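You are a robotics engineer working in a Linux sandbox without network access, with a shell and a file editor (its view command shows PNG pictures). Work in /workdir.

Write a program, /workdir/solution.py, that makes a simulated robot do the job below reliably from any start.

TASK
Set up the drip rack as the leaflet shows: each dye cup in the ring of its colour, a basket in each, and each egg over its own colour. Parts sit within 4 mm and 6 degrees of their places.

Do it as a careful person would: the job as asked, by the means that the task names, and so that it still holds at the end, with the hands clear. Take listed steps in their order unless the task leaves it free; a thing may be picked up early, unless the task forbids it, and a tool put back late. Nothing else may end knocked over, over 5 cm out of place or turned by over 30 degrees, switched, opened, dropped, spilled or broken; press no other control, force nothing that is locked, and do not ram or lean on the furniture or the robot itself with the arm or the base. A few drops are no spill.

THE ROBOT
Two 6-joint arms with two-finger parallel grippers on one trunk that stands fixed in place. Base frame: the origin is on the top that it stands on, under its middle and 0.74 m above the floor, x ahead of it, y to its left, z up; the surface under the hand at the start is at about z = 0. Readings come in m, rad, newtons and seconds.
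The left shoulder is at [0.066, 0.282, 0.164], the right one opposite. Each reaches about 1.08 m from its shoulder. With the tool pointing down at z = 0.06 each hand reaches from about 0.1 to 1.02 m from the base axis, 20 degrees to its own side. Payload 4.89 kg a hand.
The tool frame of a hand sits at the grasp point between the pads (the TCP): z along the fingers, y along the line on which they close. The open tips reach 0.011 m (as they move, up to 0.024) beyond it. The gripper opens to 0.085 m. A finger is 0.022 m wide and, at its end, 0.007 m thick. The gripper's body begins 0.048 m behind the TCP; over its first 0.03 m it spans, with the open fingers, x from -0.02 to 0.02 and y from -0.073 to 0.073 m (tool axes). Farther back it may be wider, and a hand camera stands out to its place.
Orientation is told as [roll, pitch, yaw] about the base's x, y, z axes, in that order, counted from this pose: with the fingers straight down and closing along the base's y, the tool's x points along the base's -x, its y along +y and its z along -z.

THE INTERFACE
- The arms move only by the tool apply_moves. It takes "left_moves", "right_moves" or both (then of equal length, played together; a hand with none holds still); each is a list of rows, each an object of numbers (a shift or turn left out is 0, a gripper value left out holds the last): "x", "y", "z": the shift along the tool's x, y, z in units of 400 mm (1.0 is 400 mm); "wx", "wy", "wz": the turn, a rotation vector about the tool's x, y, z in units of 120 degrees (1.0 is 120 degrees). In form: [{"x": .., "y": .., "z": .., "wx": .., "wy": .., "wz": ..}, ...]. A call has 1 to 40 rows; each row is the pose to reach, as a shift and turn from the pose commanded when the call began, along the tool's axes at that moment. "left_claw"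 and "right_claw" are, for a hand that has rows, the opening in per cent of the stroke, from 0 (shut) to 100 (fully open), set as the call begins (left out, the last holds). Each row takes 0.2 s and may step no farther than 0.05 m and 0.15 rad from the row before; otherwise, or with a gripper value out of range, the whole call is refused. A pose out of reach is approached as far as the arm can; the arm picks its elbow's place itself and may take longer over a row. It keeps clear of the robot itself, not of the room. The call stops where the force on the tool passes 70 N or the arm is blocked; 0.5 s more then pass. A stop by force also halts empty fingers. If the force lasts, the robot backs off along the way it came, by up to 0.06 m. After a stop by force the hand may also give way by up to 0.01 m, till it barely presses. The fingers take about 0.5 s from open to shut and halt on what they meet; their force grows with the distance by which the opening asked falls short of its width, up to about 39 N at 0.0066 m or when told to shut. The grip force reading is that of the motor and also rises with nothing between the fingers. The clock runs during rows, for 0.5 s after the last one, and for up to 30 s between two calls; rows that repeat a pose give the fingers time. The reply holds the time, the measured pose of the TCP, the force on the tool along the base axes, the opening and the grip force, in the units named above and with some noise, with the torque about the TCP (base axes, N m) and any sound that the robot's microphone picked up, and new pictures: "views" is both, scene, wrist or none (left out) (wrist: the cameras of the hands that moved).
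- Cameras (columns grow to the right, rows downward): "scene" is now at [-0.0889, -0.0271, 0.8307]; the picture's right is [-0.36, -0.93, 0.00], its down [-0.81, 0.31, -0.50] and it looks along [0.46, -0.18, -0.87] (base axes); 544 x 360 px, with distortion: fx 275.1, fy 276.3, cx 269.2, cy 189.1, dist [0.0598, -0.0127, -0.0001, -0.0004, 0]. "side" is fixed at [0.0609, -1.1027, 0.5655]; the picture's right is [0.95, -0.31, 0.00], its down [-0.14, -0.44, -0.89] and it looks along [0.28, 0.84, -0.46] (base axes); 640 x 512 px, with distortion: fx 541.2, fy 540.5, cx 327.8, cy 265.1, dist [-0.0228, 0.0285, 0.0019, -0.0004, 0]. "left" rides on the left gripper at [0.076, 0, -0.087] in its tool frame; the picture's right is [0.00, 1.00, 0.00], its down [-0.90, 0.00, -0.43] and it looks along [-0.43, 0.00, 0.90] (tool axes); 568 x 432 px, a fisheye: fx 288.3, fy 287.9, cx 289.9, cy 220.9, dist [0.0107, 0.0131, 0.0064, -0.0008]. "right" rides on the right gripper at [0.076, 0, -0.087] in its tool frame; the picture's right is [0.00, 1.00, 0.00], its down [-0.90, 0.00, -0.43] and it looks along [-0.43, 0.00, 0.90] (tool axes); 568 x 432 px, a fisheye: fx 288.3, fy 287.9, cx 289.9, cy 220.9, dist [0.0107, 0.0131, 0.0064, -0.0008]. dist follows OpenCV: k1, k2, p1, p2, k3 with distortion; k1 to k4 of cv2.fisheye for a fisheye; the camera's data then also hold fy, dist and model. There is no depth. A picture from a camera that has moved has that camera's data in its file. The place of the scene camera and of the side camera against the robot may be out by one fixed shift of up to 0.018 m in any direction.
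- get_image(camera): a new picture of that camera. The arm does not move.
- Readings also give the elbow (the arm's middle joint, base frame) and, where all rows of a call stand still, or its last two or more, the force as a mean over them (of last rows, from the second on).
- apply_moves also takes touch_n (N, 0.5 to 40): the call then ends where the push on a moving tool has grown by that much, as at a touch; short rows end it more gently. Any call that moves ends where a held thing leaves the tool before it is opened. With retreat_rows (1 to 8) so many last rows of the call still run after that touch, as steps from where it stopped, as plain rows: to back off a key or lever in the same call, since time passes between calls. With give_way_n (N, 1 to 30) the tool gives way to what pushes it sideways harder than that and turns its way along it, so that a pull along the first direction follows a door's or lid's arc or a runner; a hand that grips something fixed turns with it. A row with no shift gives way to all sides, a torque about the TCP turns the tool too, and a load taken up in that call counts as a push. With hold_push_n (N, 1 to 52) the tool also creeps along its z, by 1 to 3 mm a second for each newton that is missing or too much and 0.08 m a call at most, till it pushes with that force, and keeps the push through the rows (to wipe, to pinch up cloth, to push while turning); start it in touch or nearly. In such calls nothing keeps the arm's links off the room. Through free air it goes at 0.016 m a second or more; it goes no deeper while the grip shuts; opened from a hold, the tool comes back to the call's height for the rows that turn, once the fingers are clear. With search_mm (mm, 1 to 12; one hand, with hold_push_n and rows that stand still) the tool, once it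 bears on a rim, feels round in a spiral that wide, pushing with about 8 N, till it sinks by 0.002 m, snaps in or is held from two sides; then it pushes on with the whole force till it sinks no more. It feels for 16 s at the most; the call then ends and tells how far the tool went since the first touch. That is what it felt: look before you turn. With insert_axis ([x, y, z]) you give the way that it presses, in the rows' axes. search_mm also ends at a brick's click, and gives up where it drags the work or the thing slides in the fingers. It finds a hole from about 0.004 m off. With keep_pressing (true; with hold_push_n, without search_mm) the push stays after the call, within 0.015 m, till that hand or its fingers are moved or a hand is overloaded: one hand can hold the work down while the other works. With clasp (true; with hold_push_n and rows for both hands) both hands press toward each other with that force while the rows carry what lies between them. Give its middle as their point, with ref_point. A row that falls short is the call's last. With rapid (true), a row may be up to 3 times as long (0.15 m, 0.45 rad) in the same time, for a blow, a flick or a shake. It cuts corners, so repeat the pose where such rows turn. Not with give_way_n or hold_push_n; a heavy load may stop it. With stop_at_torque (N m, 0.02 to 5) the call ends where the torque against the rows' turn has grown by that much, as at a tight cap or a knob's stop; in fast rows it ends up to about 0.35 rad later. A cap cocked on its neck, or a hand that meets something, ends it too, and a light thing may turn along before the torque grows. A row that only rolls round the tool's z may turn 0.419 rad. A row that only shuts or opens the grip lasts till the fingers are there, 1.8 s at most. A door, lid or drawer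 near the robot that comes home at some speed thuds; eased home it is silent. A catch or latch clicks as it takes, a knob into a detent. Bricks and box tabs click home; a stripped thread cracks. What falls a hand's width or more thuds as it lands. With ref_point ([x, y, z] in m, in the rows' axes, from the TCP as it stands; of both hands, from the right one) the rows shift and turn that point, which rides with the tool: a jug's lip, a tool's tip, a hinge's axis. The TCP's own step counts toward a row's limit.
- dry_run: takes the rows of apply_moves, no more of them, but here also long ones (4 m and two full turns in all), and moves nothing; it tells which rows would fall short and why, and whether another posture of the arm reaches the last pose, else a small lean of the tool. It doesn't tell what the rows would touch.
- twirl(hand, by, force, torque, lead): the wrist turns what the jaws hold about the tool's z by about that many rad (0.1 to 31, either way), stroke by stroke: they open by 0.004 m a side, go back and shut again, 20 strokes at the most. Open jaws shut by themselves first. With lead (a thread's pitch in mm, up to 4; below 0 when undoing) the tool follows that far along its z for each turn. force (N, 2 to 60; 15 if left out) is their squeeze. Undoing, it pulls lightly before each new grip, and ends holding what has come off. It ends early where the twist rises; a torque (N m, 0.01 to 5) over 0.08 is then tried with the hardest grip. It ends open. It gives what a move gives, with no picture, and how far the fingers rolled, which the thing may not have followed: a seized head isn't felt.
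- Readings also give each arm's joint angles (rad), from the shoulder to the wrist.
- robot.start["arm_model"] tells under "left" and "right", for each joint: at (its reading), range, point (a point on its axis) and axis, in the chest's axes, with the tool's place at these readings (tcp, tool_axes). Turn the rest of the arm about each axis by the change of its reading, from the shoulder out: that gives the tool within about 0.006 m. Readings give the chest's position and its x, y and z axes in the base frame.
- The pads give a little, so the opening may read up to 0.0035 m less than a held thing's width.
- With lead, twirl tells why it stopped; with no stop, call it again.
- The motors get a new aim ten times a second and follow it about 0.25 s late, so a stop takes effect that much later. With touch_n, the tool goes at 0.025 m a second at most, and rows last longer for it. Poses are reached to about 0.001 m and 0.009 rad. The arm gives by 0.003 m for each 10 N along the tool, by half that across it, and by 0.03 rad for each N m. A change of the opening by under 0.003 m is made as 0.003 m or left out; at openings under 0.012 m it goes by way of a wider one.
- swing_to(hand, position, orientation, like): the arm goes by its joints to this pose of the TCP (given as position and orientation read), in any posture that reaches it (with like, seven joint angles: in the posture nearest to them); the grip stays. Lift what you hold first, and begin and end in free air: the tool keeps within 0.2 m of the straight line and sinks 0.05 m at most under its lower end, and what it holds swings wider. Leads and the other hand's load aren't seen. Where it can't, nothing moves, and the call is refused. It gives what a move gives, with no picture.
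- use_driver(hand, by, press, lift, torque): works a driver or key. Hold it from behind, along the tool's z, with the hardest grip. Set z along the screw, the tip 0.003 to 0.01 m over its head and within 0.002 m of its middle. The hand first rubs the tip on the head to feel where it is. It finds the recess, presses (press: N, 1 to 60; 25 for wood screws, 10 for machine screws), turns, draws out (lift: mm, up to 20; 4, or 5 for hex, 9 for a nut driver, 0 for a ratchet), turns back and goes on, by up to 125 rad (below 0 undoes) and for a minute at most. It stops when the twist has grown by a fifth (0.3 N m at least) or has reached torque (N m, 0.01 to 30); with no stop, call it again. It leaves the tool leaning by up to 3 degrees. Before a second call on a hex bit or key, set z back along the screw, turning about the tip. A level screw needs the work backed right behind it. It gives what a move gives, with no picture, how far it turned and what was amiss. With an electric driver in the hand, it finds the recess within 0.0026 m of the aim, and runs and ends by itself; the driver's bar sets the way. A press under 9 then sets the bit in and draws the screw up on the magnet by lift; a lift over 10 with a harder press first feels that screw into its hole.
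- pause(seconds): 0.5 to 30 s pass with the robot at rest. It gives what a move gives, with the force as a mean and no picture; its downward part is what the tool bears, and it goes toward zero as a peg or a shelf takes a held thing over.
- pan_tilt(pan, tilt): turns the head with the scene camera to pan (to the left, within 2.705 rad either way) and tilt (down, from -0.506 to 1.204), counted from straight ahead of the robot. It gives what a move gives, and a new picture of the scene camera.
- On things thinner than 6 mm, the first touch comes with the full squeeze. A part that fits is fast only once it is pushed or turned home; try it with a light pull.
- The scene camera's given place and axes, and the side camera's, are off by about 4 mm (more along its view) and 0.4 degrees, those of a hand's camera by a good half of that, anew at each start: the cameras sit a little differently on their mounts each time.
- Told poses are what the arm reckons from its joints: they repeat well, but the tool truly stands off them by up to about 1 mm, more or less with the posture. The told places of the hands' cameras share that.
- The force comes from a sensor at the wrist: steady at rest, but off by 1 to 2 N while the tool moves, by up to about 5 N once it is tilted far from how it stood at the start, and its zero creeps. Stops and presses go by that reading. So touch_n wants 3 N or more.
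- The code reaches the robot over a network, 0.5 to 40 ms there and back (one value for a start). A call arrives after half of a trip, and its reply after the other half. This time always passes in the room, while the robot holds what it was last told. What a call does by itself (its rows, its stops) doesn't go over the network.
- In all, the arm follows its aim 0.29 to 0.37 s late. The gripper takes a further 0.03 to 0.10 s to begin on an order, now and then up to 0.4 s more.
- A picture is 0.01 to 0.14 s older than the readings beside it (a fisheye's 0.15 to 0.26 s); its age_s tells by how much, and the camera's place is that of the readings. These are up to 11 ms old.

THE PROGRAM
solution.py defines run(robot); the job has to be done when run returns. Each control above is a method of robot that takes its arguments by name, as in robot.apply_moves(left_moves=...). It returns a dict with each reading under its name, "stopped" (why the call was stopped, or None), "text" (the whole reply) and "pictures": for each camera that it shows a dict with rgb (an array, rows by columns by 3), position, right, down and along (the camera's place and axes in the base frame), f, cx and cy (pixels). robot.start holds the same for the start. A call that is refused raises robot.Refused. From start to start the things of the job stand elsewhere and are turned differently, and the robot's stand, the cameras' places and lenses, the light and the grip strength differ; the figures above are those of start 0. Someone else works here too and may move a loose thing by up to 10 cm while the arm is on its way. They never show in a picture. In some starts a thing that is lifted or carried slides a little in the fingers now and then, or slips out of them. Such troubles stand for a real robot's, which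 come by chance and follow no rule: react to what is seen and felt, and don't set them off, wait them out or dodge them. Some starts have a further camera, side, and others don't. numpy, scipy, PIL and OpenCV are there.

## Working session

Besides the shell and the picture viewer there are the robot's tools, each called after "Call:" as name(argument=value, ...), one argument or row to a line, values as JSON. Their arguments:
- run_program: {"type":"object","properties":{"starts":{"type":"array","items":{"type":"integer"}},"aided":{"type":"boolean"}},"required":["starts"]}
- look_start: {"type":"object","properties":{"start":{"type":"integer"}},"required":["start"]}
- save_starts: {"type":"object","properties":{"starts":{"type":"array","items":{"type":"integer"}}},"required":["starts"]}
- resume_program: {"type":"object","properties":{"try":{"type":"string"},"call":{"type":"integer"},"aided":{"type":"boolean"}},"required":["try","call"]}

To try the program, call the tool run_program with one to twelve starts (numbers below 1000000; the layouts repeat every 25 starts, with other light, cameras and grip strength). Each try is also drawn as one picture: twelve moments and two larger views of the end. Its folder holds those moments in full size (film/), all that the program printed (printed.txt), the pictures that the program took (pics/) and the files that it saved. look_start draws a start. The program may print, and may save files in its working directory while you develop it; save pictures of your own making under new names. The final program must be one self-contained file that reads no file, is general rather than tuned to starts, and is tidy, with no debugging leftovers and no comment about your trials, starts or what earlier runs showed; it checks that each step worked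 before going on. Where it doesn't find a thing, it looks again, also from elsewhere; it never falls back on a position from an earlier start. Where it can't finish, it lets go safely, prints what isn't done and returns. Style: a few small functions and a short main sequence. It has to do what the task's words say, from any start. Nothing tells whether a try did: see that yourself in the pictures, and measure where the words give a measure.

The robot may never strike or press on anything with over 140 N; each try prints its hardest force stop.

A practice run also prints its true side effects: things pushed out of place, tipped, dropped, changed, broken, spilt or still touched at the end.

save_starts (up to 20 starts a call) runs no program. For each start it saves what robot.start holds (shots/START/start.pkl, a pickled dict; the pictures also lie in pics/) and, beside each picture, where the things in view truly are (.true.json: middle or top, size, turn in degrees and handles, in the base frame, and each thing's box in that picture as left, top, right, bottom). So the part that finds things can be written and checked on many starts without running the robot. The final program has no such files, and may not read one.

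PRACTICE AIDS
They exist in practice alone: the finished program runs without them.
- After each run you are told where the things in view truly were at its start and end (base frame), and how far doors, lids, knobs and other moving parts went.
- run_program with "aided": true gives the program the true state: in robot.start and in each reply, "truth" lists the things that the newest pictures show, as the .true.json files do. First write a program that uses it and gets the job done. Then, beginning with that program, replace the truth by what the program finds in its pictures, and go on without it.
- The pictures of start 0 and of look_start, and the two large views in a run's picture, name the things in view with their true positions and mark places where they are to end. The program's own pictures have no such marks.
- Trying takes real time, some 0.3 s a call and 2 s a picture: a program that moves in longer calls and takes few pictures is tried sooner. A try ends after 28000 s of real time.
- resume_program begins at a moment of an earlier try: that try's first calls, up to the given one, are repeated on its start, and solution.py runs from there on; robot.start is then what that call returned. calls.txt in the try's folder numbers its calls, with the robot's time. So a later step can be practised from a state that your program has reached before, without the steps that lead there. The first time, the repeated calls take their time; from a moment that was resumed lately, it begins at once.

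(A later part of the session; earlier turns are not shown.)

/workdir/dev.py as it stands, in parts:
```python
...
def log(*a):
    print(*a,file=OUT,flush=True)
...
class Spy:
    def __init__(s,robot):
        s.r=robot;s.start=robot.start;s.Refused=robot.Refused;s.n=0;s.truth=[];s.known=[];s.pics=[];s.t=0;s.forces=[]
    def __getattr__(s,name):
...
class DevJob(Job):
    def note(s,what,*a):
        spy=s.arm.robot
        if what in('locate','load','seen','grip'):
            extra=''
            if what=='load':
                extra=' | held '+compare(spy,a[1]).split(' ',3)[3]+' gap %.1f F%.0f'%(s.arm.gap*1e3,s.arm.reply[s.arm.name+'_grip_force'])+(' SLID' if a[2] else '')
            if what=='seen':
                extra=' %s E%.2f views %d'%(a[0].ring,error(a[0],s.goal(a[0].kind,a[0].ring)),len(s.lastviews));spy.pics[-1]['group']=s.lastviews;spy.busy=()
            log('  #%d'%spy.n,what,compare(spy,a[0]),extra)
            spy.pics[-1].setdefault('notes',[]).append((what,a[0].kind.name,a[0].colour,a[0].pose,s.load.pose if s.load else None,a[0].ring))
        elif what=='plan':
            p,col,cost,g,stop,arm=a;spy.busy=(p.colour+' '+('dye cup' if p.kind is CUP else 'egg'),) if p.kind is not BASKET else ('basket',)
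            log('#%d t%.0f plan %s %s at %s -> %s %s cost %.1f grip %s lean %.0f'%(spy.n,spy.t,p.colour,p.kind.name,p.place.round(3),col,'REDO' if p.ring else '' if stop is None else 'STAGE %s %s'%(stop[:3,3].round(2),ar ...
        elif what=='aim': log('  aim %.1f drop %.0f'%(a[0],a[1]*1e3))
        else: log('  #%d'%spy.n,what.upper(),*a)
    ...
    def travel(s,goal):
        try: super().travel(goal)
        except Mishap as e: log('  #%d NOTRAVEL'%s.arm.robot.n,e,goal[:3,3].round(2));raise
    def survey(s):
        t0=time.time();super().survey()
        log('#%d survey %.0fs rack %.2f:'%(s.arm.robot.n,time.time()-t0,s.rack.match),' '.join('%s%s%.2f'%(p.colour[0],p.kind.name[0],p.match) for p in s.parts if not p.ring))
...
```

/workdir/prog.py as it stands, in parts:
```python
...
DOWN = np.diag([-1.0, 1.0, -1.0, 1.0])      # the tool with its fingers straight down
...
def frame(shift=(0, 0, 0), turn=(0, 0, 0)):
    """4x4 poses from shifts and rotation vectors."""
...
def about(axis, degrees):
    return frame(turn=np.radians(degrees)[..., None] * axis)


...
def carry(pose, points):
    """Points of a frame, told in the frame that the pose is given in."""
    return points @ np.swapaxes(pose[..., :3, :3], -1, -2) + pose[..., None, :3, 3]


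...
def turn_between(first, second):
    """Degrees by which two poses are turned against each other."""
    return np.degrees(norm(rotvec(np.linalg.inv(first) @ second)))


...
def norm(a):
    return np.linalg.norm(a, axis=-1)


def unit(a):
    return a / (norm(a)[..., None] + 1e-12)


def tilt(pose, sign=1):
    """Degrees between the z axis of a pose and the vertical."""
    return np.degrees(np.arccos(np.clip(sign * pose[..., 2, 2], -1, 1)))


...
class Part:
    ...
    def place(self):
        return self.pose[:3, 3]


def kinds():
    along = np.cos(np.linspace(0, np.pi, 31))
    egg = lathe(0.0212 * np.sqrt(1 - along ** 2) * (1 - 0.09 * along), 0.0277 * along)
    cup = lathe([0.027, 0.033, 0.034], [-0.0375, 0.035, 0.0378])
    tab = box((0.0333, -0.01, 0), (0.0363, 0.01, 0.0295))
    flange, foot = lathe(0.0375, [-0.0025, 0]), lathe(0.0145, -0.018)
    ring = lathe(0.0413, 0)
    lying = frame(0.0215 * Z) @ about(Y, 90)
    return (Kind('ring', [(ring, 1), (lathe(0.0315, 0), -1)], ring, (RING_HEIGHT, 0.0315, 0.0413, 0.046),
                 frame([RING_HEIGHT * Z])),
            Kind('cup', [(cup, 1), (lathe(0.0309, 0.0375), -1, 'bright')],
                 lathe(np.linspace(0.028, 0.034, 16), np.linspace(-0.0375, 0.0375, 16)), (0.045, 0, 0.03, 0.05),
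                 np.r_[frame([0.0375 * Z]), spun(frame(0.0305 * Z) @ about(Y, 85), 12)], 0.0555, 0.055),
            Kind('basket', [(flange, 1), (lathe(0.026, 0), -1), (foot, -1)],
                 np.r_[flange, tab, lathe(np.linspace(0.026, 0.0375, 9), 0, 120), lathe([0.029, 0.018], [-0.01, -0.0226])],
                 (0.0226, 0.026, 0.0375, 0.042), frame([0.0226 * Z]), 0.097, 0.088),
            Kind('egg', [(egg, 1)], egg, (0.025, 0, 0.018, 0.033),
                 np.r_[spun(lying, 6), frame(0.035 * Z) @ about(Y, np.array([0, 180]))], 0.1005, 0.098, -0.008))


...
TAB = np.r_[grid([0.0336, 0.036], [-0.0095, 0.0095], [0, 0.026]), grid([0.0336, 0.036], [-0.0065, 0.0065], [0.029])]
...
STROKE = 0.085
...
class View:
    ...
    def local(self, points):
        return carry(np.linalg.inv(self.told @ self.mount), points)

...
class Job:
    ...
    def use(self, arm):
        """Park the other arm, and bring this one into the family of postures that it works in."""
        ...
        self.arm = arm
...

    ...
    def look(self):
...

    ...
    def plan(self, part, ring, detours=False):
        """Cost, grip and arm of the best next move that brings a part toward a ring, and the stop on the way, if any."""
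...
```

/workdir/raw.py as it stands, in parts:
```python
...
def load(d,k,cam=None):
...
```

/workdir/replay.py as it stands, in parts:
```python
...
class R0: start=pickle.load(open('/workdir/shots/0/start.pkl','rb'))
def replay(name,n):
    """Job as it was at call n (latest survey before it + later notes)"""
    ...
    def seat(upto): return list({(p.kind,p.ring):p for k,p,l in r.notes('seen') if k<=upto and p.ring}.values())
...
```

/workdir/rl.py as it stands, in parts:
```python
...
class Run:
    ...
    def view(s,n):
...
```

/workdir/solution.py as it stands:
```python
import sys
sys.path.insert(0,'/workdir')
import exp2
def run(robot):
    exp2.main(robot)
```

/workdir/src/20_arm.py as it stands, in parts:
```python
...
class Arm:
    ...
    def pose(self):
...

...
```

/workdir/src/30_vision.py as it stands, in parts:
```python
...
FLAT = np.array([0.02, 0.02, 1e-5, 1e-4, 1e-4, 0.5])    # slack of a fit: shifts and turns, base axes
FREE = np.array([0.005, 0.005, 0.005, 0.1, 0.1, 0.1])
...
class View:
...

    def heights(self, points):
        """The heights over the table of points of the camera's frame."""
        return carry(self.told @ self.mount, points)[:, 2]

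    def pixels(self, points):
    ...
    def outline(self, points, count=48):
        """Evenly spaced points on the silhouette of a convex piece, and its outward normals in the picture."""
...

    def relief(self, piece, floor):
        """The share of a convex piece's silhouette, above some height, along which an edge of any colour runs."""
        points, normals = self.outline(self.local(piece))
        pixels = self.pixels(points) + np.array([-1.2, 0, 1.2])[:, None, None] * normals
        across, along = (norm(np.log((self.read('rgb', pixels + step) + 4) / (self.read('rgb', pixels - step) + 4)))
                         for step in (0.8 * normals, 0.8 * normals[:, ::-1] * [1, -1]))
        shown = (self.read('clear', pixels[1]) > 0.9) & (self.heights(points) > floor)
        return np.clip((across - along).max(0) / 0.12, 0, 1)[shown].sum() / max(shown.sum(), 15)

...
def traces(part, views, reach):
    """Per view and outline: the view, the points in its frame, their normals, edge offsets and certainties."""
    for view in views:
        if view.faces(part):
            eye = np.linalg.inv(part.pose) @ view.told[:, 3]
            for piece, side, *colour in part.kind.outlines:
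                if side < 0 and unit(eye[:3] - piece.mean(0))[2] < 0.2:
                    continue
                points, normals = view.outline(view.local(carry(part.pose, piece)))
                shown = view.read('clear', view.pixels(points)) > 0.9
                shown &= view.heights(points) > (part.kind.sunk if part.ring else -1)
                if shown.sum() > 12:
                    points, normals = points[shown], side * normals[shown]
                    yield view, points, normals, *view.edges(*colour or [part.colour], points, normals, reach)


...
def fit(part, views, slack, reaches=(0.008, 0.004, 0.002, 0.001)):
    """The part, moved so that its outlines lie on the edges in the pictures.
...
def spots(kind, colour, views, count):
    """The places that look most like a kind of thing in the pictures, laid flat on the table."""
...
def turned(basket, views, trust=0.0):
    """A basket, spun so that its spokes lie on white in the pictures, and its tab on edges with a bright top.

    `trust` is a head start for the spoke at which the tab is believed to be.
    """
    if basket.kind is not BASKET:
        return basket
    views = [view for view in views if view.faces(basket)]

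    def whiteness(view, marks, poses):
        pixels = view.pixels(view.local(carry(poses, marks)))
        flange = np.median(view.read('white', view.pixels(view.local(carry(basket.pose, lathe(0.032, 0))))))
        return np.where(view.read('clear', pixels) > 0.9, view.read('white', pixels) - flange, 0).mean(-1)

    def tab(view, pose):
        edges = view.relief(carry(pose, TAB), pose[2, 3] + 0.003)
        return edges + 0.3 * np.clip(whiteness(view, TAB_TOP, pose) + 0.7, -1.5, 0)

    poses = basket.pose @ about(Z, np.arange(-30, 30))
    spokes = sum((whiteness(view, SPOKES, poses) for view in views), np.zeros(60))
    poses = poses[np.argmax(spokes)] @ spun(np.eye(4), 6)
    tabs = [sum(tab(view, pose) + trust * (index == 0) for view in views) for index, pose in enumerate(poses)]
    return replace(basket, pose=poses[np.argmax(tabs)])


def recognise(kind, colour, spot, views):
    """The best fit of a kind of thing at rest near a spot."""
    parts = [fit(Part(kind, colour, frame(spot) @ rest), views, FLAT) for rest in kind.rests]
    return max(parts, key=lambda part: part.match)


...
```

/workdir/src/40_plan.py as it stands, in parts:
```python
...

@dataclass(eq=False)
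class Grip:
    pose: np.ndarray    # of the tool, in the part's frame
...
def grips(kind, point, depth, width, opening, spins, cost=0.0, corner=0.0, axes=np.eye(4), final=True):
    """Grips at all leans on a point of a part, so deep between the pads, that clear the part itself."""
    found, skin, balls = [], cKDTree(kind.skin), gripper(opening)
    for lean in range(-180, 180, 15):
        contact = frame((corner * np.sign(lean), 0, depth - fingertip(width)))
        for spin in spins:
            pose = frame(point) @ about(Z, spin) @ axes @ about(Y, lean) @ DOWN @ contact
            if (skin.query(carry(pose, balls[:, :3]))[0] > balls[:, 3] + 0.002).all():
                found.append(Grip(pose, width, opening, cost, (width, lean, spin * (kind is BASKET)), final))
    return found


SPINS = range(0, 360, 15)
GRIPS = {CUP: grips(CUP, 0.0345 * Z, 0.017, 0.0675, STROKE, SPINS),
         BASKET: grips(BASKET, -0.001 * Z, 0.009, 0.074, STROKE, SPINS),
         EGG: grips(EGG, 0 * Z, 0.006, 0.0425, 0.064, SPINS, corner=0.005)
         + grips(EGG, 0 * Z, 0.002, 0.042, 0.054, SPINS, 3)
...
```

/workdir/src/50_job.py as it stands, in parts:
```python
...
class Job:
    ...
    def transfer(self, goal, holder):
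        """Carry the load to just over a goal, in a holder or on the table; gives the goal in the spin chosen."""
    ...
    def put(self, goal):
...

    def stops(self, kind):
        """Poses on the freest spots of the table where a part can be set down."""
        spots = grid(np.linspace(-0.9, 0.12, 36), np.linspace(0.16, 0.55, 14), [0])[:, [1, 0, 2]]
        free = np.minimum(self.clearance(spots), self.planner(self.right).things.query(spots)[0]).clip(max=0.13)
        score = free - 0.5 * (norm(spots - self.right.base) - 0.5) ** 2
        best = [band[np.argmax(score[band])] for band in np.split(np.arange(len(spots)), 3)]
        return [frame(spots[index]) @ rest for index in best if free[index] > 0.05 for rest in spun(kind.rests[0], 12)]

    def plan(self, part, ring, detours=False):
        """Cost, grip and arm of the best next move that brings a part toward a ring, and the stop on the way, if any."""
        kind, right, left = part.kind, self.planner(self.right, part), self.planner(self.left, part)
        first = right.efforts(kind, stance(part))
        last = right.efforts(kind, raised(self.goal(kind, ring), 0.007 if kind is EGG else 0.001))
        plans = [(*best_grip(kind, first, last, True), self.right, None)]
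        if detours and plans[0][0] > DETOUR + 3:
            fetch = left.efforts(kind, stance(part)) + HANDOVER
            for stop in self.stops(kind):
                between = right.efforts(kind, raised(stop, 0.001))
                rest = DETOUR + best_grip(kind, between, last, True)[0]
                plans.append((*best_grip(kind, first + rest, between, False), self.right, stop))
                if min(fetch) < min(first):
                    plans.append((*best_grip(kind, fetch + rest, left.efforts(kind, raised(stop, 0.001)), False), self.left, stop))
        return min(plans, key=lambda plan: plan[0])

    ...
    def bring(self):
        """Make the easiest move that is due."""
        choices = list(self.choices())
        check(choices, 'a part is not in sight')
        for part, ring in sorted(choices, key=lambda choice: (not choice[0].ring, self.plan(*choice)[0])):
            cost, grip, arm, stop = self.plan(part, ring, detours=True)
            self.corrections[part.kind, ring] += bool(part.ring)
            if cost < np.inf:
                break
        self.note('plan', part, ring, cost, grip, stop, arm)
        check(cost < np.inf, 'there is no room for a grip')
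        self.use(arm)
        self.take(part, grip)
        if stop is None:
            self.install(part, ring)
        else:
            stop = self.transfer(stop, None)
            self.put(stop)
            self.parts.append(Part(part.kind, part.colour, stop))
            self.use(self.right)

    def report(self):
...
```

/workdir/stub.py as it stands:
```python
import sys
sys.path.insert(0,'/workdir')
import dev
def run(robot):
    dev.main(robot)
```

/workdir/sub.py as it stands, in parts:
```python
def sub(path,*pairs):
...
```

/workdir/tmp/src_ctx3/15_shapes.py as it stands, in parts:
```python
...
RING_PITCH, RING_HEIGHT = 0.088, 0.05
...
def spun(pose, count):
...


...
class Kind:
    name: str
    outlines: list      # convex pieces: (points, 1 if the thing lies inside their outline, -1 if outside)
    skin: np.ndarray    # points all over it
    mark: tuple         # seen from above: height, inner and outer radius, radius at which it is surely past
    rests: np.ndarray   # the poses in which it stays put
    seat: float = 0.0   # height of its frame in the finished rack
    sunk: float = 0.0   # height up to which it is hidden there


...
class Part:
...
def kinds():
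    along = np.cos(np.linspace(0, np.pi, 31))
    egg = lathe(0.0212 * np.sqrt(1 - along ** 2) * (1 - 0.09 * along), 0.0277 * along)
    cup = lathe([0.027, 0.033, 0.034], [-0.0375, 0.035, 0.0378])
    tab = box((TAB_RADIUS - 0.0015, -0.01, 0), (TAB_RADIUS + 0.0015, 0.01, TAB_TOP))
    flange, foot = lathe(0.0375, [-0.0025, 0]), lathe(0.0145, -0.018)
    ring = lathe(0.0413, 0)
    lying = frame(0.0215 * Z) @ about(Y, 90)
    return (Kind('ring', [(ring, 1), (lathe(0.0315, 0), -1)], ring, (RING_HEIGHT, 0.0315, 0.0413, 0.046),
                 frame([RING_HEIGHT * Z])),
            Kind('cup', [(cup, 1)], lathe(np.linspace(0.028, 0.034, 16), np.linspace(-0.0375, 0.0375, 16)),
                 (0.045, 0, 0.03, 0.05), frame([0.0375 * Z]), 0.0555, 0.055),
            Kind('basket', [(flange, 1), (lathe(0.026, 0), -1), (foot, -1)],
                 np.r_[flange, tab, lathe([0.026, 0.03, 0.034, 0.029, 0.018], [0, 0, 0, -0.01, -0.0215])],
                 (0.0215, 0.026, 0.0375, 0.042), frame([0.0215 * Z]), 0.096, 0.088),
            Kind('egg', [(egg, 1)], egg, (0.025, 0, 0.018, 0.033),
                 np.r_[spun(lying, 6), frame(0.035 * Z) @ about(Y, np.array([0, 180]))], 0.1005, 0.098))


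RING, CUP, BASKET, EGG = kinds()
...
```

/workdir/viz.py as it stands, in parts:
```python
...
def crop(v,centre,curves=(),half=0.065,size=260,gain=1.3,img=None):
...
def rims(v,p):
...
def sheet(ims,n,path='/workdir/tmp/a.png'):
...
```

```bash
cd /workdir
python - <<'E'
from sub import sub
sub('dev.py',"s.r=robot;s.start=robot.start;","s.r=robot;s.start=dict(pickle.load(open('/workdir/shots/0/start.pkl','rb')),**robot.start) if 'arm_model' not in robot.start else robot.start;log('resumed' if 'arm_model' not in robot.start else 'fresh');")
E
cat > exp3.py <<'E'
"""practice only: survey pictures of dropped things"""
from dev import *
import dev
def main(robot):
    dev.OUT=open('log.txt','w');spy=Spy(robot);j=DevJob(spy);spy.busy=('cup','basket','egg')
    print(sorted(robot.start))
    j.use(j.right);j.survey()
    for t in list(spy.known):
        if t['name']=='drip basket' and t['tilt']>3:
            for turn in (90,0,-90,180):
                try:
                    j.travel(frame(np.add(t['centre'],(0,0,.17)))@about(Z,turn)@DOWN);j.look();log('near',spy.n,t['centre'],t['tilt']);break
                except Mishap: pass
    pickle.dump(dict(pics=spy.pics,mount=j.right.camera.mount,rack=j.rack.pose,slots=j.slots),open('log.pkl','wb'))
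E
sed 's/dev/exp3/g' stub.py > solution.py; cat solution.py sub.py
```

```text
import sys
sys.path.insert(0,'/workdir')
import exp3
def run(robot):
    exp3.main(robot)
def sub(path,*pairs):
    s=open(path).read()
    for a,b in pairs:
        assert s.count(a)==1,(path,a,s.count(a))
        s=s.replace(a,b)
    open(path,'w').write(s)Traceback (most recent call last):
  File "<stdin>", line 2, in <module>
  File "/workdir/sub.py", line 3, in sub
    for a,b in pairs:
        ^^^
ValueError: too many values to unpack (expected 2)
```

Call:
resume_program(
  try="018_start6",
  call=147,
  aided=true,
)

```text
start 6: the program ran to its end; ended at 375 s after 44 calls; force stops 0; side effects: none; picture: runs/019_start6/film.png
truly, at the start (base frame, m): red dye cup middle [0.119, 0.06, 0.038], turned 110.0 degrees; drip basket middle [0.15, -0.234, 0.026], turned -71.0 degrees; red egg middle [0.263, -0.544, 0.021], turned 111.0 degrees; yellow dye cup middle [0.269, 0.023, 0.038], turned -1.0 degrees; drip basket middle [0.406, -0.468, 0.026], turned 169.0 degrees; yellow egg middle [0.18, -0.346, 0.021], turned 81.0 degrees; green dye cup middle [0.149, -0.079, 0.038], turned -156.0 degrees; drip basket middle [0.403, -0.586, 0.026], turned 28.0 degrees; green egg middle [0.294, -0.411, 0.021], turned -129.0 degrees; blue dye cup middle [0.513, 0.116, 0.038], turned -14.0 degrees; drip basket middle [0.563, -0.502, 0.026], turned 153.0 degrees; blue egg middle [0.358, 0.033, 0.021], turned -102.0 degrees; green pen holder middle [0.34, -0.755, 0.042], turned -90.0 degrees; leaflet middle [0.586, -0.92, 0.133], turned -90.0 degrees; striper base middle [0.306, -0.92, 0.059], turned -90.0 degrees; thumb nut middle [0.272, -0.76, 0.008], turned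 -90.0 degrees
truly, at the end (base frame, m): red dye cup middle [0.052, 0.11, 0.031], turned 60.0 degrees; drip basket middle [0.119, -0.313, 0.011], turned 29.0 degrees; red egg middle [0.263, -0.544, 0.021], turned 111.0 degrees; yellow dye cup middle [0.301, -0.039, 0.031], turned 62.0 degrees; drip basket middle [0.399, -0.4, 0.033], turned -173.0 degrees; yellow egg middle [0.18, -0.346, 0.021], turned 81.0 degrees; green dye cup middle [0.138, 0.024, 0.031], turned -176.0 degrees; drip basket middle [0.449, -0.665, 0.011], turned 34.0 degrees; green egg middle [0.294, -0.411, 0.021], turned -129.0 degrees; blue dye cup middle [0.516, 0.057, 0.031], turned 1.0 degrees; drip basket middle [0.56, -0.437, 0.032], turned 129.0 degrees; blue egg middle [0.443, 0.009, 0.022], turned 165.0 degrees; leaflet middle [0.592, -0.204, 0.133], turned -87.0 degrees; drip rack middle [0.417, -0.205, 0.025], turned -90.0 degrees; egg holder middle [0.272, -0.205, 0.007], turned -90.0 degrees; green pen holder middle [0.34, -0.755, 0.042], turned -90.0 degrees
['arm_model', 'chest axes', 'chest position', 'head pan, tilt', 'left_elbow', 'left_finger_gap', 'left_grip_force', 'left_joint angles', 'left_mean force', 'left_moment', 'left_orientation', 'left_position', 'left_wrist_force', 'pictures', "right joints allow a turn about the tool's z of", 'right_elbow', 'right_finger_gap', 'right_grip_force', 'right_joint angles', 'right_mean force', 'right_moment', 'right_orientation', 'right_position', 'right_wrist_force', 'stopped', 'text', 'time', 'truth']
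```

Call:
resume_program(
  try="018_start20",
  call=166,
  aided=true,
)

```text
start 20: the program ran to its end; ended at 426 s after 46 calls; force stops 0; side effects: none; picture: runs/020_start20/film.png
truly, at the start (base frame, m): red dye cup middle [0.352, -0.049, 0.038], turned -100.0 degrees; drip basket middle [0.213, -0.476, 0.026], turned -106.0 degrees; red egg middle [0.161, -0.236, 0.021], turned -107.0 degrees; yellow dye cup middle [0.256, 0.055, 0.038], turned -2.0 degrees; drip basket middle [0.116, -0.601, 0.026], turned 88.0 degrees; yellow egg middle [0.253, -0.029, 0.021], turned 23.0 degrees; green dye cup middle [0.186, -0.35, 0.038], turned 29.0 degrees; drip basket middle [0.292, -0.62, 0.026], turned 168.0 degrees; green egg middle [0.312, -0.408, 0.035], turned -93.0 degrees; blue dye cup middle [0.575, 0.068, 0.038], turned -27.0 degrees; drip basket middle [0.559, -0.557, 0.026], turned 115.0 degrees; blue egg middle [0.131, -0.044, 0.021], turned 94.0 degrees; drip rack middle [0.417, -0.305, 0.025], turned -90.0 degrees; leaflet middle [0.597, -0.247, 0.133], turned -94.0 degrees; egg holder middle [0.317, -0.306, 0.007], turned -93.0 degrees; clear cover middle [0.412, 0.18, 0.054], turned -90.0 degrees
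truly, at the end (base frame, m): red dye cup middle [0.297, -0.094, 0.031], turned -57.0 degrees; drip basket middle [0.222, -0.477, 0.032], turned -105.0 degrees; red egg middle [0.161, -0.236, 0.021], turned -107.0 degrees; yellow dye cup middle [0.364, 0.015, 0.031], turned 51.0 degrees; drip basket middle [0.125, -0.622, 0.011], turned 111.0 degrees; yellow egg middle [0.253, -0.029, 0.021], turned 23.0 degrees; green dye cup middle [0.189, -0.371, 0.038], turned 2.0 degrees; drip basket middle [0.264, -0.534, 0.011], turned -126.0 degrees; green egg middle [0.312, -0.408, 0.035], turned -93.0 degrees; blue dye cup middle [0.545, 0.005, 0.032], turned -20.0 degrees; drip basket middle [0.647, -0.538, 0.011], turned 92.0 degrees; blue egg middle [0.131, -0.044, 0.021], turned 94.0 degrees; leaflet middle [0.597, -0.247, 0.133], turned -94.0 degrees; drip rack middle [0.417, -0.305, 0.025], turned -90.0 degrees; egg holder middle [0.317, -0.306, 0.007], turned -93.0 degrees
['arm_model', 'chest axes', 'chest position', 'head pan, tilt', 'left_elbow', 'left_finger_gap', 'left_grip_force', 'left_joint angles', 'left_mean force', 'left_moment', 'left_orientation', 'left_position', 'left_wrist_force', 'pictures', "right joints allow a turn about the tool's z of", 'right_elbow', 'right_finger_gap', 'right_grip_force', 'right_joint angles', 'right_mean force', 'right_moment', 'right_orientation', 'right_position', 'right_wrist_force', 'stopped', 'text', 'time', 'truth']
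```

```bash
cd /workdir; cat runs/019_start6/log.txt runs/020_start20/log.txt | cut -c1-200
cat > t40.py <<'E'
from rl import *
from viz import *
ims=[]
for name in('019_start6','020_start20'):
    R=Run(name);ns=sorted(R.P)
    near=[int(l.split()[1]) for l in open(R.dir+'/log.txt') if l.startswith('near')]
    T={}
    for n in ns:
        for t in R.P[n]['truth']:
            if t['name']=='drip basket': T[tuple(np.round(t['centre'],2))]=t
    for t in T.values():
        c=np.array(t['centre'])
        vs=sorted(ns[:14],key=lambda n:-unit(R.view(n).local(c[None])[0])[2])[:4]+sorted(near,key=lambda n:norm(R.view(n).local(c[None])[0]))[:1]
        print(name,t['centre'],t['tilt'],t['yaw'],vs)
        ims+=[crop(R.view(n),c,size=180,half=.06) for n in vs]
sheet(ims,10)
E
python t40.py
```

```text
#37 survey 196s rack 0.89: rc0.87 yc0.76 gc0.81 bc0.73 re0.87 ye0.85 ge0.85 be0.69
  #37 NOTRAVEL out of reach [ 0.12 -0.31  0.18]
  #37 NOTRAVEL out of reach [ 0.12 -0.31  0.18]
  #37 NOTRAVEL out of reach [ 0.12 -0.31  0.18]
  #37 NOTRAVEL out of reach [ 0.12 -0.31  0.18]
near 40 [0.399, -0.4, 0.033] 113
near 42 [0.449, -0.665, 0.011] 157
near 44 [0.56, -0.437, 0.032] 46
#37 survey 197s rack 0.90: rc0.77 yc0.80 gc0.68 bc0.57 re0.87 ye0.80 ge0.90 be0.77
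  #37 NOTRAVEL something is in the way [ 0.22 -0.48  0.2 ]
  #37 NOTRAVEL something is in the way [ 0.22 -0.48  0.2 ]
  #37 NOTRAVEL something is in the way [ 0.22 -0.48  0.2 ]
  #37 NOTRAVEL something is in the way [ 0.22 -0.48  0.2 ]
near 40 [0.125, -0.622, 0.011] 157
near 44 [0.264, -0.534, 0.011] 157
near 46 [0.647, -0.538, 0.011] 157
019_start6 [0.119, -0.313, 0.011] 157 29.0 [25, 23, 21, 27, 42]
019_start6 [0.399, -0.4, 0.033] 113 -173.0 [10, 2, 23, 25, 42]
019_start6 [0.449, -0.665, 0.011] 157 34.0 [12, 21, 14, 2, 44]
019_start6 [0.56, -0.437, 0.032] 46 129.0 [2, 10, 8, 12, 42]
020_start20 [0.222, -0.477, 0.032] 49 -105.0 [23, 21, 25, 2, 46]
020_start20 [0.125, -0.622, 0.011] 157 111.0 [21, 19, 23, 2, 44]
020_start20 [0.264, -0.534, 0.011] 157 -126.0 [23, 21, 2, 10, 46]
020_start20 [0.647, -0.538, 0.011] 157 92.0 [10, 2, 12, 8, 40]
```

View /workdir/tmp/a.png

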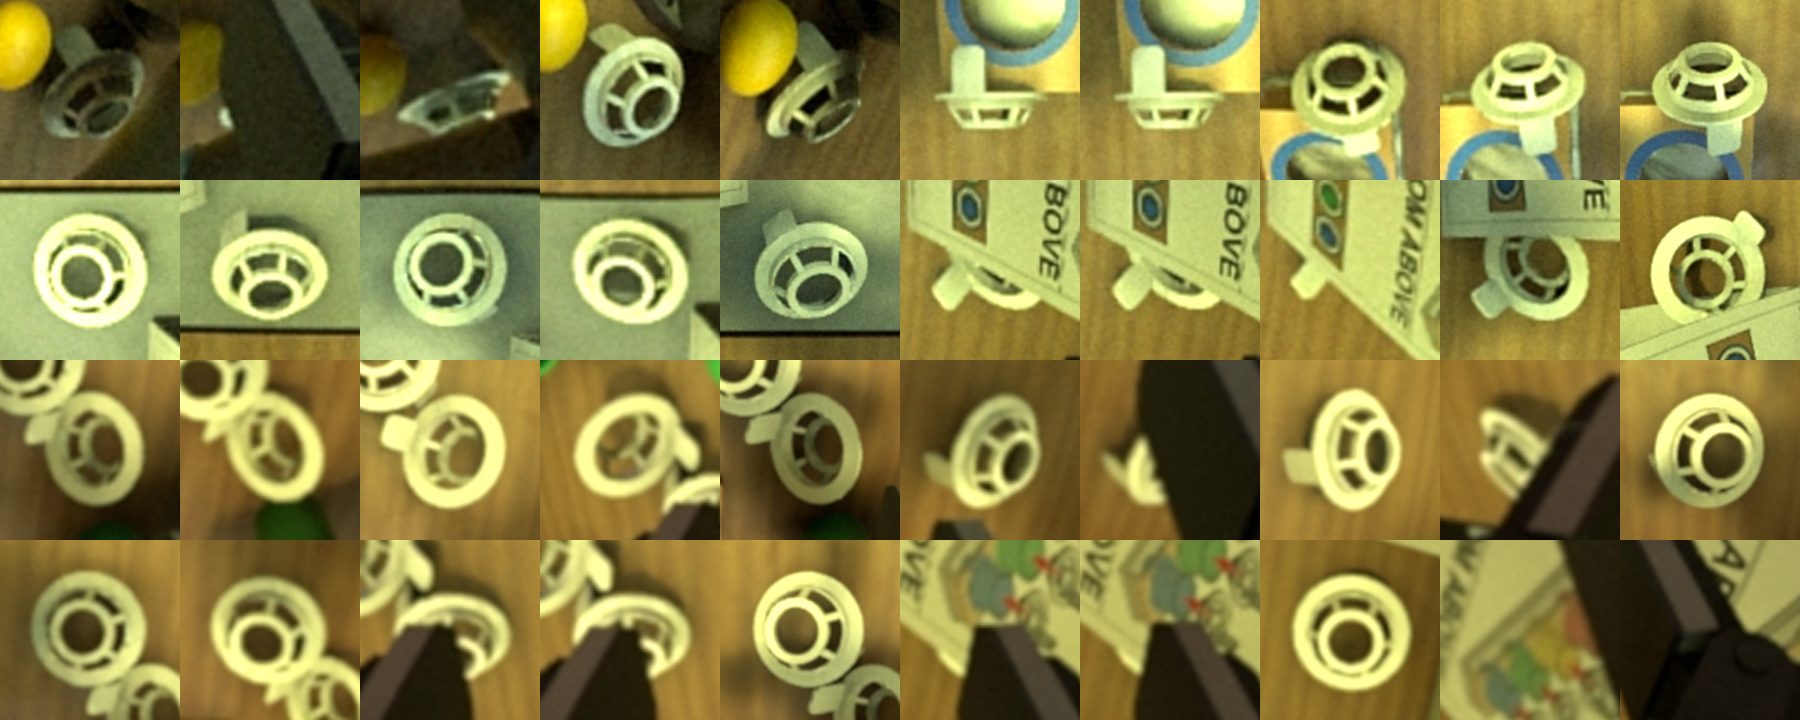

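```bash
cd /workdir && python - <<'E'
from sub import sub
sub('src/15_shapes.py',("(0.0226, 0.026, 0.0375, 0.042), frame([0.0226 * Z]), 0.097, 0.088),",
"""(0.0226, 0.026, 0.0375, 0.042),
                 np.r_[frame([0.0226 * Z]), spun(frame(0.0295 * Z) @ about(Y, 47), 8), spun(frame(0.0143 * Z) @ about(Y, -157), 8)],
                 0.097, 0.088),"""))
sub('src/30_vision.py',("""                if side < 0 and unit(eye[:3] - piece.mean(0))[2] < 0.2:
""","""                above = unit(eye[:3] - piece.mean(0))[2]
                if side < 0 and (above if part.kind is CUP else abs(above)) < 0.2:
"""))
E
sh build.sh; cat > t41.py <<'E'
from rl import *
from viz import *
import time
ims=[]
for name in('019_start6','020_start20'):
    R=Run(name);ns=sorted(R.P);V=[R.view(n) for n in ns[:14]]
    T={}
    for n in ns:
        for t in R.P[n]['truth']:
            if t['name']=='drip basket': T[tuple(np.round(t['centre'],2))]=t
    S=spots(BASKET,'white',V,20)
    for t in T.values():
        c=np.array(t['centre']);d=norm(S[:,:2]-c[:2]);i=np.argmin(d)
        t0=time.time();P=[fit(Part(BASKET,'white',frame(S[i] if d[i]<.03 else c*[1,1,0])@r),V,FLAT) for r in BASKET.rests];dt=time.time()-t0
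        p=max(P,key=lambda p:p.match);f=fit(p,V,FREE);q=turned(f,V)
        print(name,t['centre'],t['tilt'],t['yaw'],'spot #%d off %.0f'%(i,d[i]*1e3),'m',np.round([P[0].match,max(p.match for p in P[1:9]),max(p.match for p in P[9:]),f.match],2),'err',((f.place+.003*f.pose[:3,2]-c)*1e3).round(1),'tilt %.0f'%tilt(f.pose),'tab turn %.0f'%turn_between(f.pose,q.pose),'tabz %.2f'%q.pose[2,0],'%.1fs'%dt)
        vs=sorted(V,key=lambda v:-unit(v.local(c[None])[0])[2])[:5]
        ims+=[crop(v,c,rims(v,q)+[carry(q.pose,TAB)],size=180,half=.06) for v in vs]
sheet(ims,10)
E
python t41.py
```

```text
019_start6 [0.119, -0.313, 0.011] 157 29.0 spot #0 off 3 m [0.34 0.32 0.54 0.55] err [-0.3  0.7  2.3] tilt 157 tab turn 62 tabz 0.19 2.4s
019_start6 [0.399, -0.4, 0.033] 113 -173.0 spot #12 off 162 m [0.25 0.28 0.3  0.3 ] err [  0.1   3.5 -25.2] tilt 156 tab turn 42 tabz 0.29 2.4s
019_start6 [0.449, -0.665, 0.011] 157 34.0 spot #1 off 1 m [0.35 0.35 0.71 0.72] err [0.2 1.1 1.6] tilt 157 tab turn 3 tabz 0.39 2.3s
019_start6 [0.56, -0.437, 0.032] 46 129.0 spot #4 off 6 m [0.27 0.55 0.3  0.55] err [ 1.3  0.7 -0.9] tilt 47 tab turn 135 tabz 0.52 2.4s
020_start20 [0.222, -0.477, 0.032] 49 -105.0 spot #5 off 9 m [0.31 0.66 0.3  0.69] err [ 0.9 -0.2 -0.7] tilt 50 tab turn 180 tabz 0.77 2.5s
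020_start20 [0.125, -0.622, 0.011] 157 111.0 spot #3 off 0 m [0.27 0.31 0.54 0.54] err [ 0.1 -0.8  1.3] tilt 158 tab turn 0 tabz 0.37 2.5s
020_start20 [0.264, -0.534, 0.011] 157 -126.0 spot #1 off 6 m [0.35 0.32 0.68 0.68] err [ 1.5 -1.6  1.4] tilt 157 tab turn 1 tabz 0.39 2.4s
020_start20 [0.647, -0.538, 0.011] 157 92.0 spot #0 off 3 m [0.28 0.35 0.56 0.58] err [-0.3 -0.7  1.9] tilt 157 tab turn 62 tabz 0.19 2.4s
```

View /workdir/tmp/a.png

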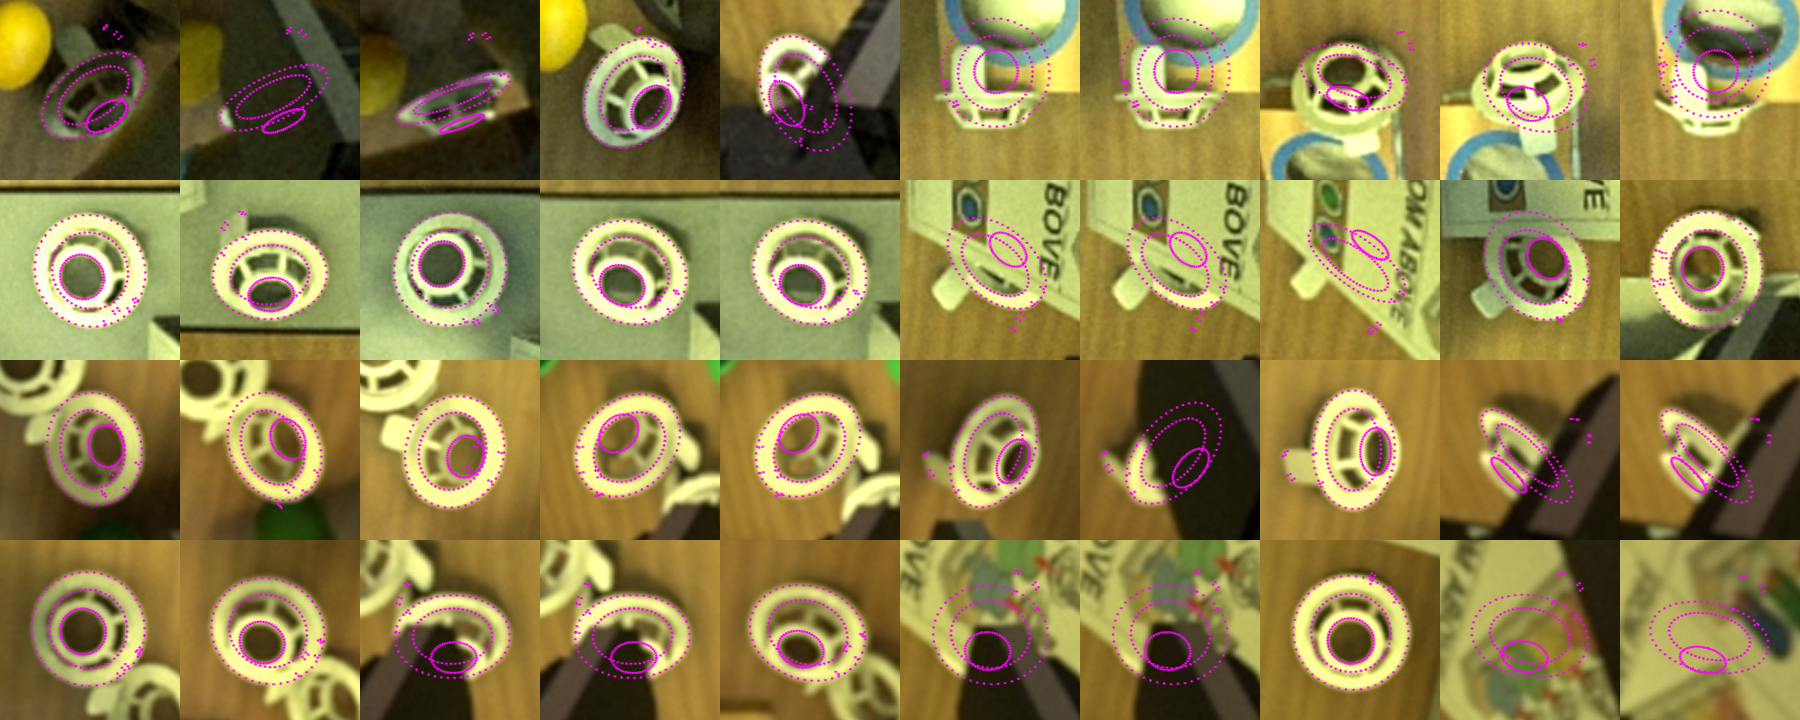

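```bash
cd /workdir && python - <<'E'
from sub import sub
sub('src/15_shapes.py',
("""    rests: np.ndarray   # the poses in which it stays put
""","""    rests: np.ndarray   # the poses in which it stays put, the usual one first
    halfway: np.ndarray = None      # a pose in which to let it go when one move can't set it upright
"""),
("""    lying = frame(0.0215 * Z) @ about(Y, 90)
""","""    lying_cup, lying_egg = rest(0.0305, 85), rest(0.0215, 90)
"""),
("""                 frame([RING_HEIGHT * Z])),
""","""                 rest(RING_HEIGHT, 0)),
"""),
("np.r_[frame([0.0375 * Z]), spun(frame(0.0305 * Z) @ about(Y, 85), 12)], 0.0555, 0.055),",
 "np.r_[rest(0.0375, 0), spun(lying_cup, 12), rest(0.0378, 180)], lying_cup, 0.0555, 0.055),"),
("""                 np.r_[frame([0.0226 * Z]), spun(frame(0.0295 * Z) @ about(Y, 47), 8), spun(frame(0.0143 * Z) @ about(Y, -157), 8)],
                 0.097, 0.088),""",
"""                 np.r_[rest(0.0226, 0), spun(rest(0.0295, 47), 8), spun(rest(0.0135, -157), 8)], rest(0.0362, -70), 0.097, 0.088),"""),
("np.r_[spun(lying, 6), frame(0.035 * Z) @ about(Y, np.array([0, 180]))], 0.1005,","np.r_[spun(lying_egg, 6), rest(0.035, 0), rest(0.035, 180)], lying_egg, 0.1005,"),
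("""@dataclass(eq=False)
class Kind:""","""def rest(height, lean):
    return frame([height * Z]) @ about(Y, lean)


@dataclass(eq=False)
class Kind:"""))
sub('src/30_vision.py',
("""    def heights(self, points):
        \"\"\"The heights over the table of points of the camera's frame.\"\"\"
        return carry(self.told @ self.mount, points)[:, 2]
""","""    def heights(self, points, floor=np.eye(4)):
        \"\"\"The heights of points of the camera's frame over the table, or over another plane.\"\"\"
        return carry(np.linalg.inv(floor) @ self.told @ self.mount, points)[:, 2]
"""),
("""    def relief(self, piece, floor):
        \"\"\"The share of a convex piece's silhouette, above some height, along which an edge of any colour runs.\"\"\"
        points, normals = self.outline(self.local(piece))
""","""    def relief(self, piece, pose):
        \"\"\"The share of a convex piece's silhouette, its foot left out, along which an edge of any colour runs.\"\"\"
        points, normals = self.outline(self.local(carry(pose, piece)))
"""),
("(self.heights(points) > floor)","(self.heights(points, pose) > 0.003)"),
("""        edges = view.relief(carry(pose, TAB), pose[2, 3] + 0.003)
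        return edges + 0.3""","""        return view.relief(TAB, pose) + 0.3"""),
("""    if basket.kind is not BASKET:
        return basket""","""    if basket.kind is not BASKET or tilt(basket.pose) > 90:
        return basket"""),
("""    parts = [fit(Part(kind, colour, frame(spot) @ rest), views, FLAT) for rest in kind.rests]
    return max(parts, key=lambda part: part.match)
""","""    parts = [fit(Part(kind, colour, frame(spot) @ kind.rests[0]), views, FLAT)]
    if kind is EGG or parts[0].match < 0.7:
        parts += [fit(Part(kind, colour, frame(spot) @ pose), views, FLAT) for pose in kind.rests[1:]]
    return max(parts, key=lambda part: part.match)
"""))
sub('src/40_plan.py',
("(width, lean, spin * (kind is BASKET))","(depth, lean, spin * (kind is BASKET))"),
("BASKET: grips(BASKET, -0.001 * Z, 0.009, 0.074, STROKE, SPINS),","""BASKET: grips(BASKET, -0.001 * Z, 0.009, 0.074, STROKE, SPINS)
         + grips(BASKET, -0.001 * Z, 0.005, 0.074, STROKE, SPINS, 2, final=False),"""))
sub('src/50_job.py',
("""    def stops(self, kind):
        \"\"\"Poses on the freest spots of the table where a part can be set down.\"\"\"
""","""    def stops(self, part):
        \"\"\"Poses on the freest spots of the table where a part can be set down.\"\"\"
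        poses = part.kind.rests[:1] if part.kind is EGG or tilt(part.pose) < 30 else [part.kind.rests[:1], part.kind.halfway]
"""),
("return [frame(spots[index]) @ rest for index in best if free[index] > 0.05 for rest in spun(kind.rests[0], 12)]",
 "return [stop for index in best if free[index] > 0.05 for pose in poses for stop in frame(spots[index]) @ spun(pose, 12)]"),
("for stop in self.stops(kind):","for stop in self.stops(part):"),
("""            stop = self.transfer(stop, None)
            self.put(stop)
            self.parts.append(Part(part.kind, part.colour, stop))
            self.use(self.right)
""","""            self.put(self.transfer(stop, None))
            self.use(self.right)
            self.survey()
"""))
E
sh build.sh; cat replay.py | head -40; grep -n "def " t3[5-7].py | head
```

```text
from rl import *
import re
class R0: start=pickle.load(open('/workdir/shots/0/start.pkl','rb'))
def replay(name,n):
    """Job as it was at call n (latest survey before it + later notes)"""
    r=Run(name);L=open(r.dir+'/log.txt').read();ns=list(r.P)
    end=max(int(m) for m in re.findall(r'^#(\d+) survey',L,re.M) if int(m)<=n);first=end==int(re.findall(r'^#(\d+) survey',L,re.M)[0])
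    sw=[k for k in ns if k<=end and (first or abs(r.tool(k)[2,3]-.33)<.005)][-(18 if first else 14):]
    V=[r.view(k) for k in sw];j=Job(R0);j.right.camera=r.cam;j.slots=r.L['slots']
    K=Kind('rack',[(p+j.slots[c]+RING_HEIGHT*Z,s,c) for c in COLOURS for p,s in RING.outlines],box((-0.048,-0.19,0.002),(0.048,0.19,RING_HEIGHT),0.008),(),[],round=False)
    j.rack=Part(K,'',r.L['rack'])
    def seat(upto): return list({(p.kind,p.ring):p for k,p,l in r.notes('seen') if k<=upto and p.ring}.values())
    j.parts=seat(end)
    for kind,colour,count in [(k,c,1) for k in (CUP,EGG) for c in COLOURS]+[(BASKET,'white',4)]:
        count-=sum((p.kind,p.colour)==(kind,colour) for p in j.parts);j.parts+=find(kind,colour,V,j.parts,count) if count else []
    j.room=Room(V,[j.rack,*j.parts],j.arm.base);j.clearance=j.room.clearance
    taken=[p for k,p,l in r.notes('grip') if end<k<=n]
    j.parts=seat(n)+[p for p in j.parts if not p.ring and all(norm(p.place-q.place)>.02 for q in taken)]
    k=max(k for k in ns if k<=n);j.arm.reply=r.P[k]['reply'];r.cache={}
    return j,r
def heightmap(j,path='/workdir/tmp/a.png',marks=()):
    h=(j.room.space<=0).sum(2)*Room.VOXEL;im=cv2.applyColorMap(np.uint8(np.clip(h/.3,0,1)*255),cv2.COLORMAP_TURBO);im[h==0]=40
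    im=cv2.resize(im,None,fx=4,fy=4,interpolation=0)
    for p in [*(q.place for q in j.parts),*marks]: cv2.circle(im,((p-Room.CORNER)/Room.VOXEL*4).astype(int)[1::-1].tolist(),6,(255,255,255),2)
    im=im[::-1,::-1]
    if path: cv2.imwrite(path,im)
    return im
t36.py:7:    def err(n,p):
```

```bash
cd /workdir && cat > t42.py <<'E'
from replay import *
import time,sys
for name in('019_start6','020_start20'):
    t0=time.time();j,r=replay(name,37);print(name,'%.0fs'%(time.time()-t0))
    for p in list(j.parts):
        if p.kind is EGG: continue
        ring=p.colour if p.kind is CUP else 'yellow'
        extra=[] if p.kind is CUP else [Part(CUP,c,j.seat(CUP,c),ring=c) for c in COLOURS]
        keep=j.parts;j.parts=[q for q in keep if q.kind is not CUP or p.kind is CUP]+extra
        t0=time.time();cost,g,arm,stop=j.plan(p,ring,True);j.parts=keep
        print(' ',p.colour,p.kind.name,p.place.round(3),'m%.2f tilt %.0f az %.0f'%(p.match,tilt(p.pose),np.degrees(np.arctan2(p.pose[1,2],p.pose[0,2]))),'tabz %.2f'%p.pose[2,0],'cost %.1f'%cost,g.group,'lean %.0f'%tilt(p.pose@g.pose,-1),arm.name,None if stop is None else (stop[:2,3].round(2),round(tilt(stop))),'%.0fs'%(time.time()-t0))
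E
python t42.py
```

```text
019_start6 34s
  red cup [0.05  0.109 0.031] m0.75 tilt 85 az 144 tabz -1.00 cost 18.8 (0.017, 120, 0) lean 35 right (array([0.25, 0.12]), 85) 7s
  yellow cup [ 0.3   -0.038  0.031] m0.75 tilt 85 az -30 tabz -1.00 cost 36.3 (0.017, 60, 0) lean 29 right None 6s
  green cup [0.137 0.024 0.031] m0.81 tilt 85 az 93 tabz -1.00 cost 6.8 (0.017, -45, 0) lean 42 right None 0s
  blue cup [0.516 0.059 0.031] m0.67 tilt 85 az -87 tabz -1.00 cost 30.0 (0.017, 90, 0) lean 5 right (array([0.25, 0.12]), 85) 7s
  white basket [ 0.449 -0.664  0.014] m0.67 tilt 157 az -54 tabz 0.39 cost 102.5 (0.009, -120, 180) lean 37 right (array([0.19, 0.09]), 70) 15s
  white basket [ 0.563 -0.435  0.029] m0.55 tilt 47 az -150 tabz -0.71 cost 32.9 (0.009, 15, 180) lean 33 right None 15s
  white basket [ 0.117 -0.312  0.014] m0.53 tilt 157 az -59 tabz 0.39 cost inf (0.009, -180, 0) lean 23 right None 14s
020_start20 38s
  red cup [ 0.298 -0.094  0.031] m0.74 tilt 85 az -142 tabz -1.00 cost 8.4 (0.017, 60, 0) lean 29 right None 10s
  yellow cup [0.365 0.015 0.031] m0.79 tilt 85 az -20 tabz -1.00 cost 4.3 (0.017, 60, 0) lean 25 right None 0s
  green cup [ 0.189 -0.372  0.037] m0.65 tilt 0 az -149 tabz 0.00 cost 3.8 (0.017, -45, 0) lean 45 right None 0s
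  blue cup [0.547 0.007 0.031] m0.55 tilt 85 az -112 tabz -1.00 cost 39.9 (0.017, -120, 0) lean 35 right (array([0.16, 0.06]), 85) 10s
  white basket [ 0.221 -0.477  0.029] m0.65 tilt 47 az -16 tabz -0.73 cost 3.1 (0.009, 0, 0) lean 47 right None 0s
  white basket [ 0.266 -0.536  0.014] m0.62 tilt 157 az 144 tabz 0.39 cost inf (0.009, -180, 0) lean 23 right None 24s
  white basket [ 0.123 -0.623  0.014] m0.53 tilt 157 az 22 tabz 0.39 cost 32.3 (0.005, 135, 15) lean 23 right (array([ 0.49, -0.61]), 70) 22s
  white basket [ 0.647 -0.538  0.014] m0.52 tilt 157 az 3 tabz 0.39 cost 243.4 (0.005, 135, 345) lean 23 right (array([0.4, 0. ]), 70) 22s
```

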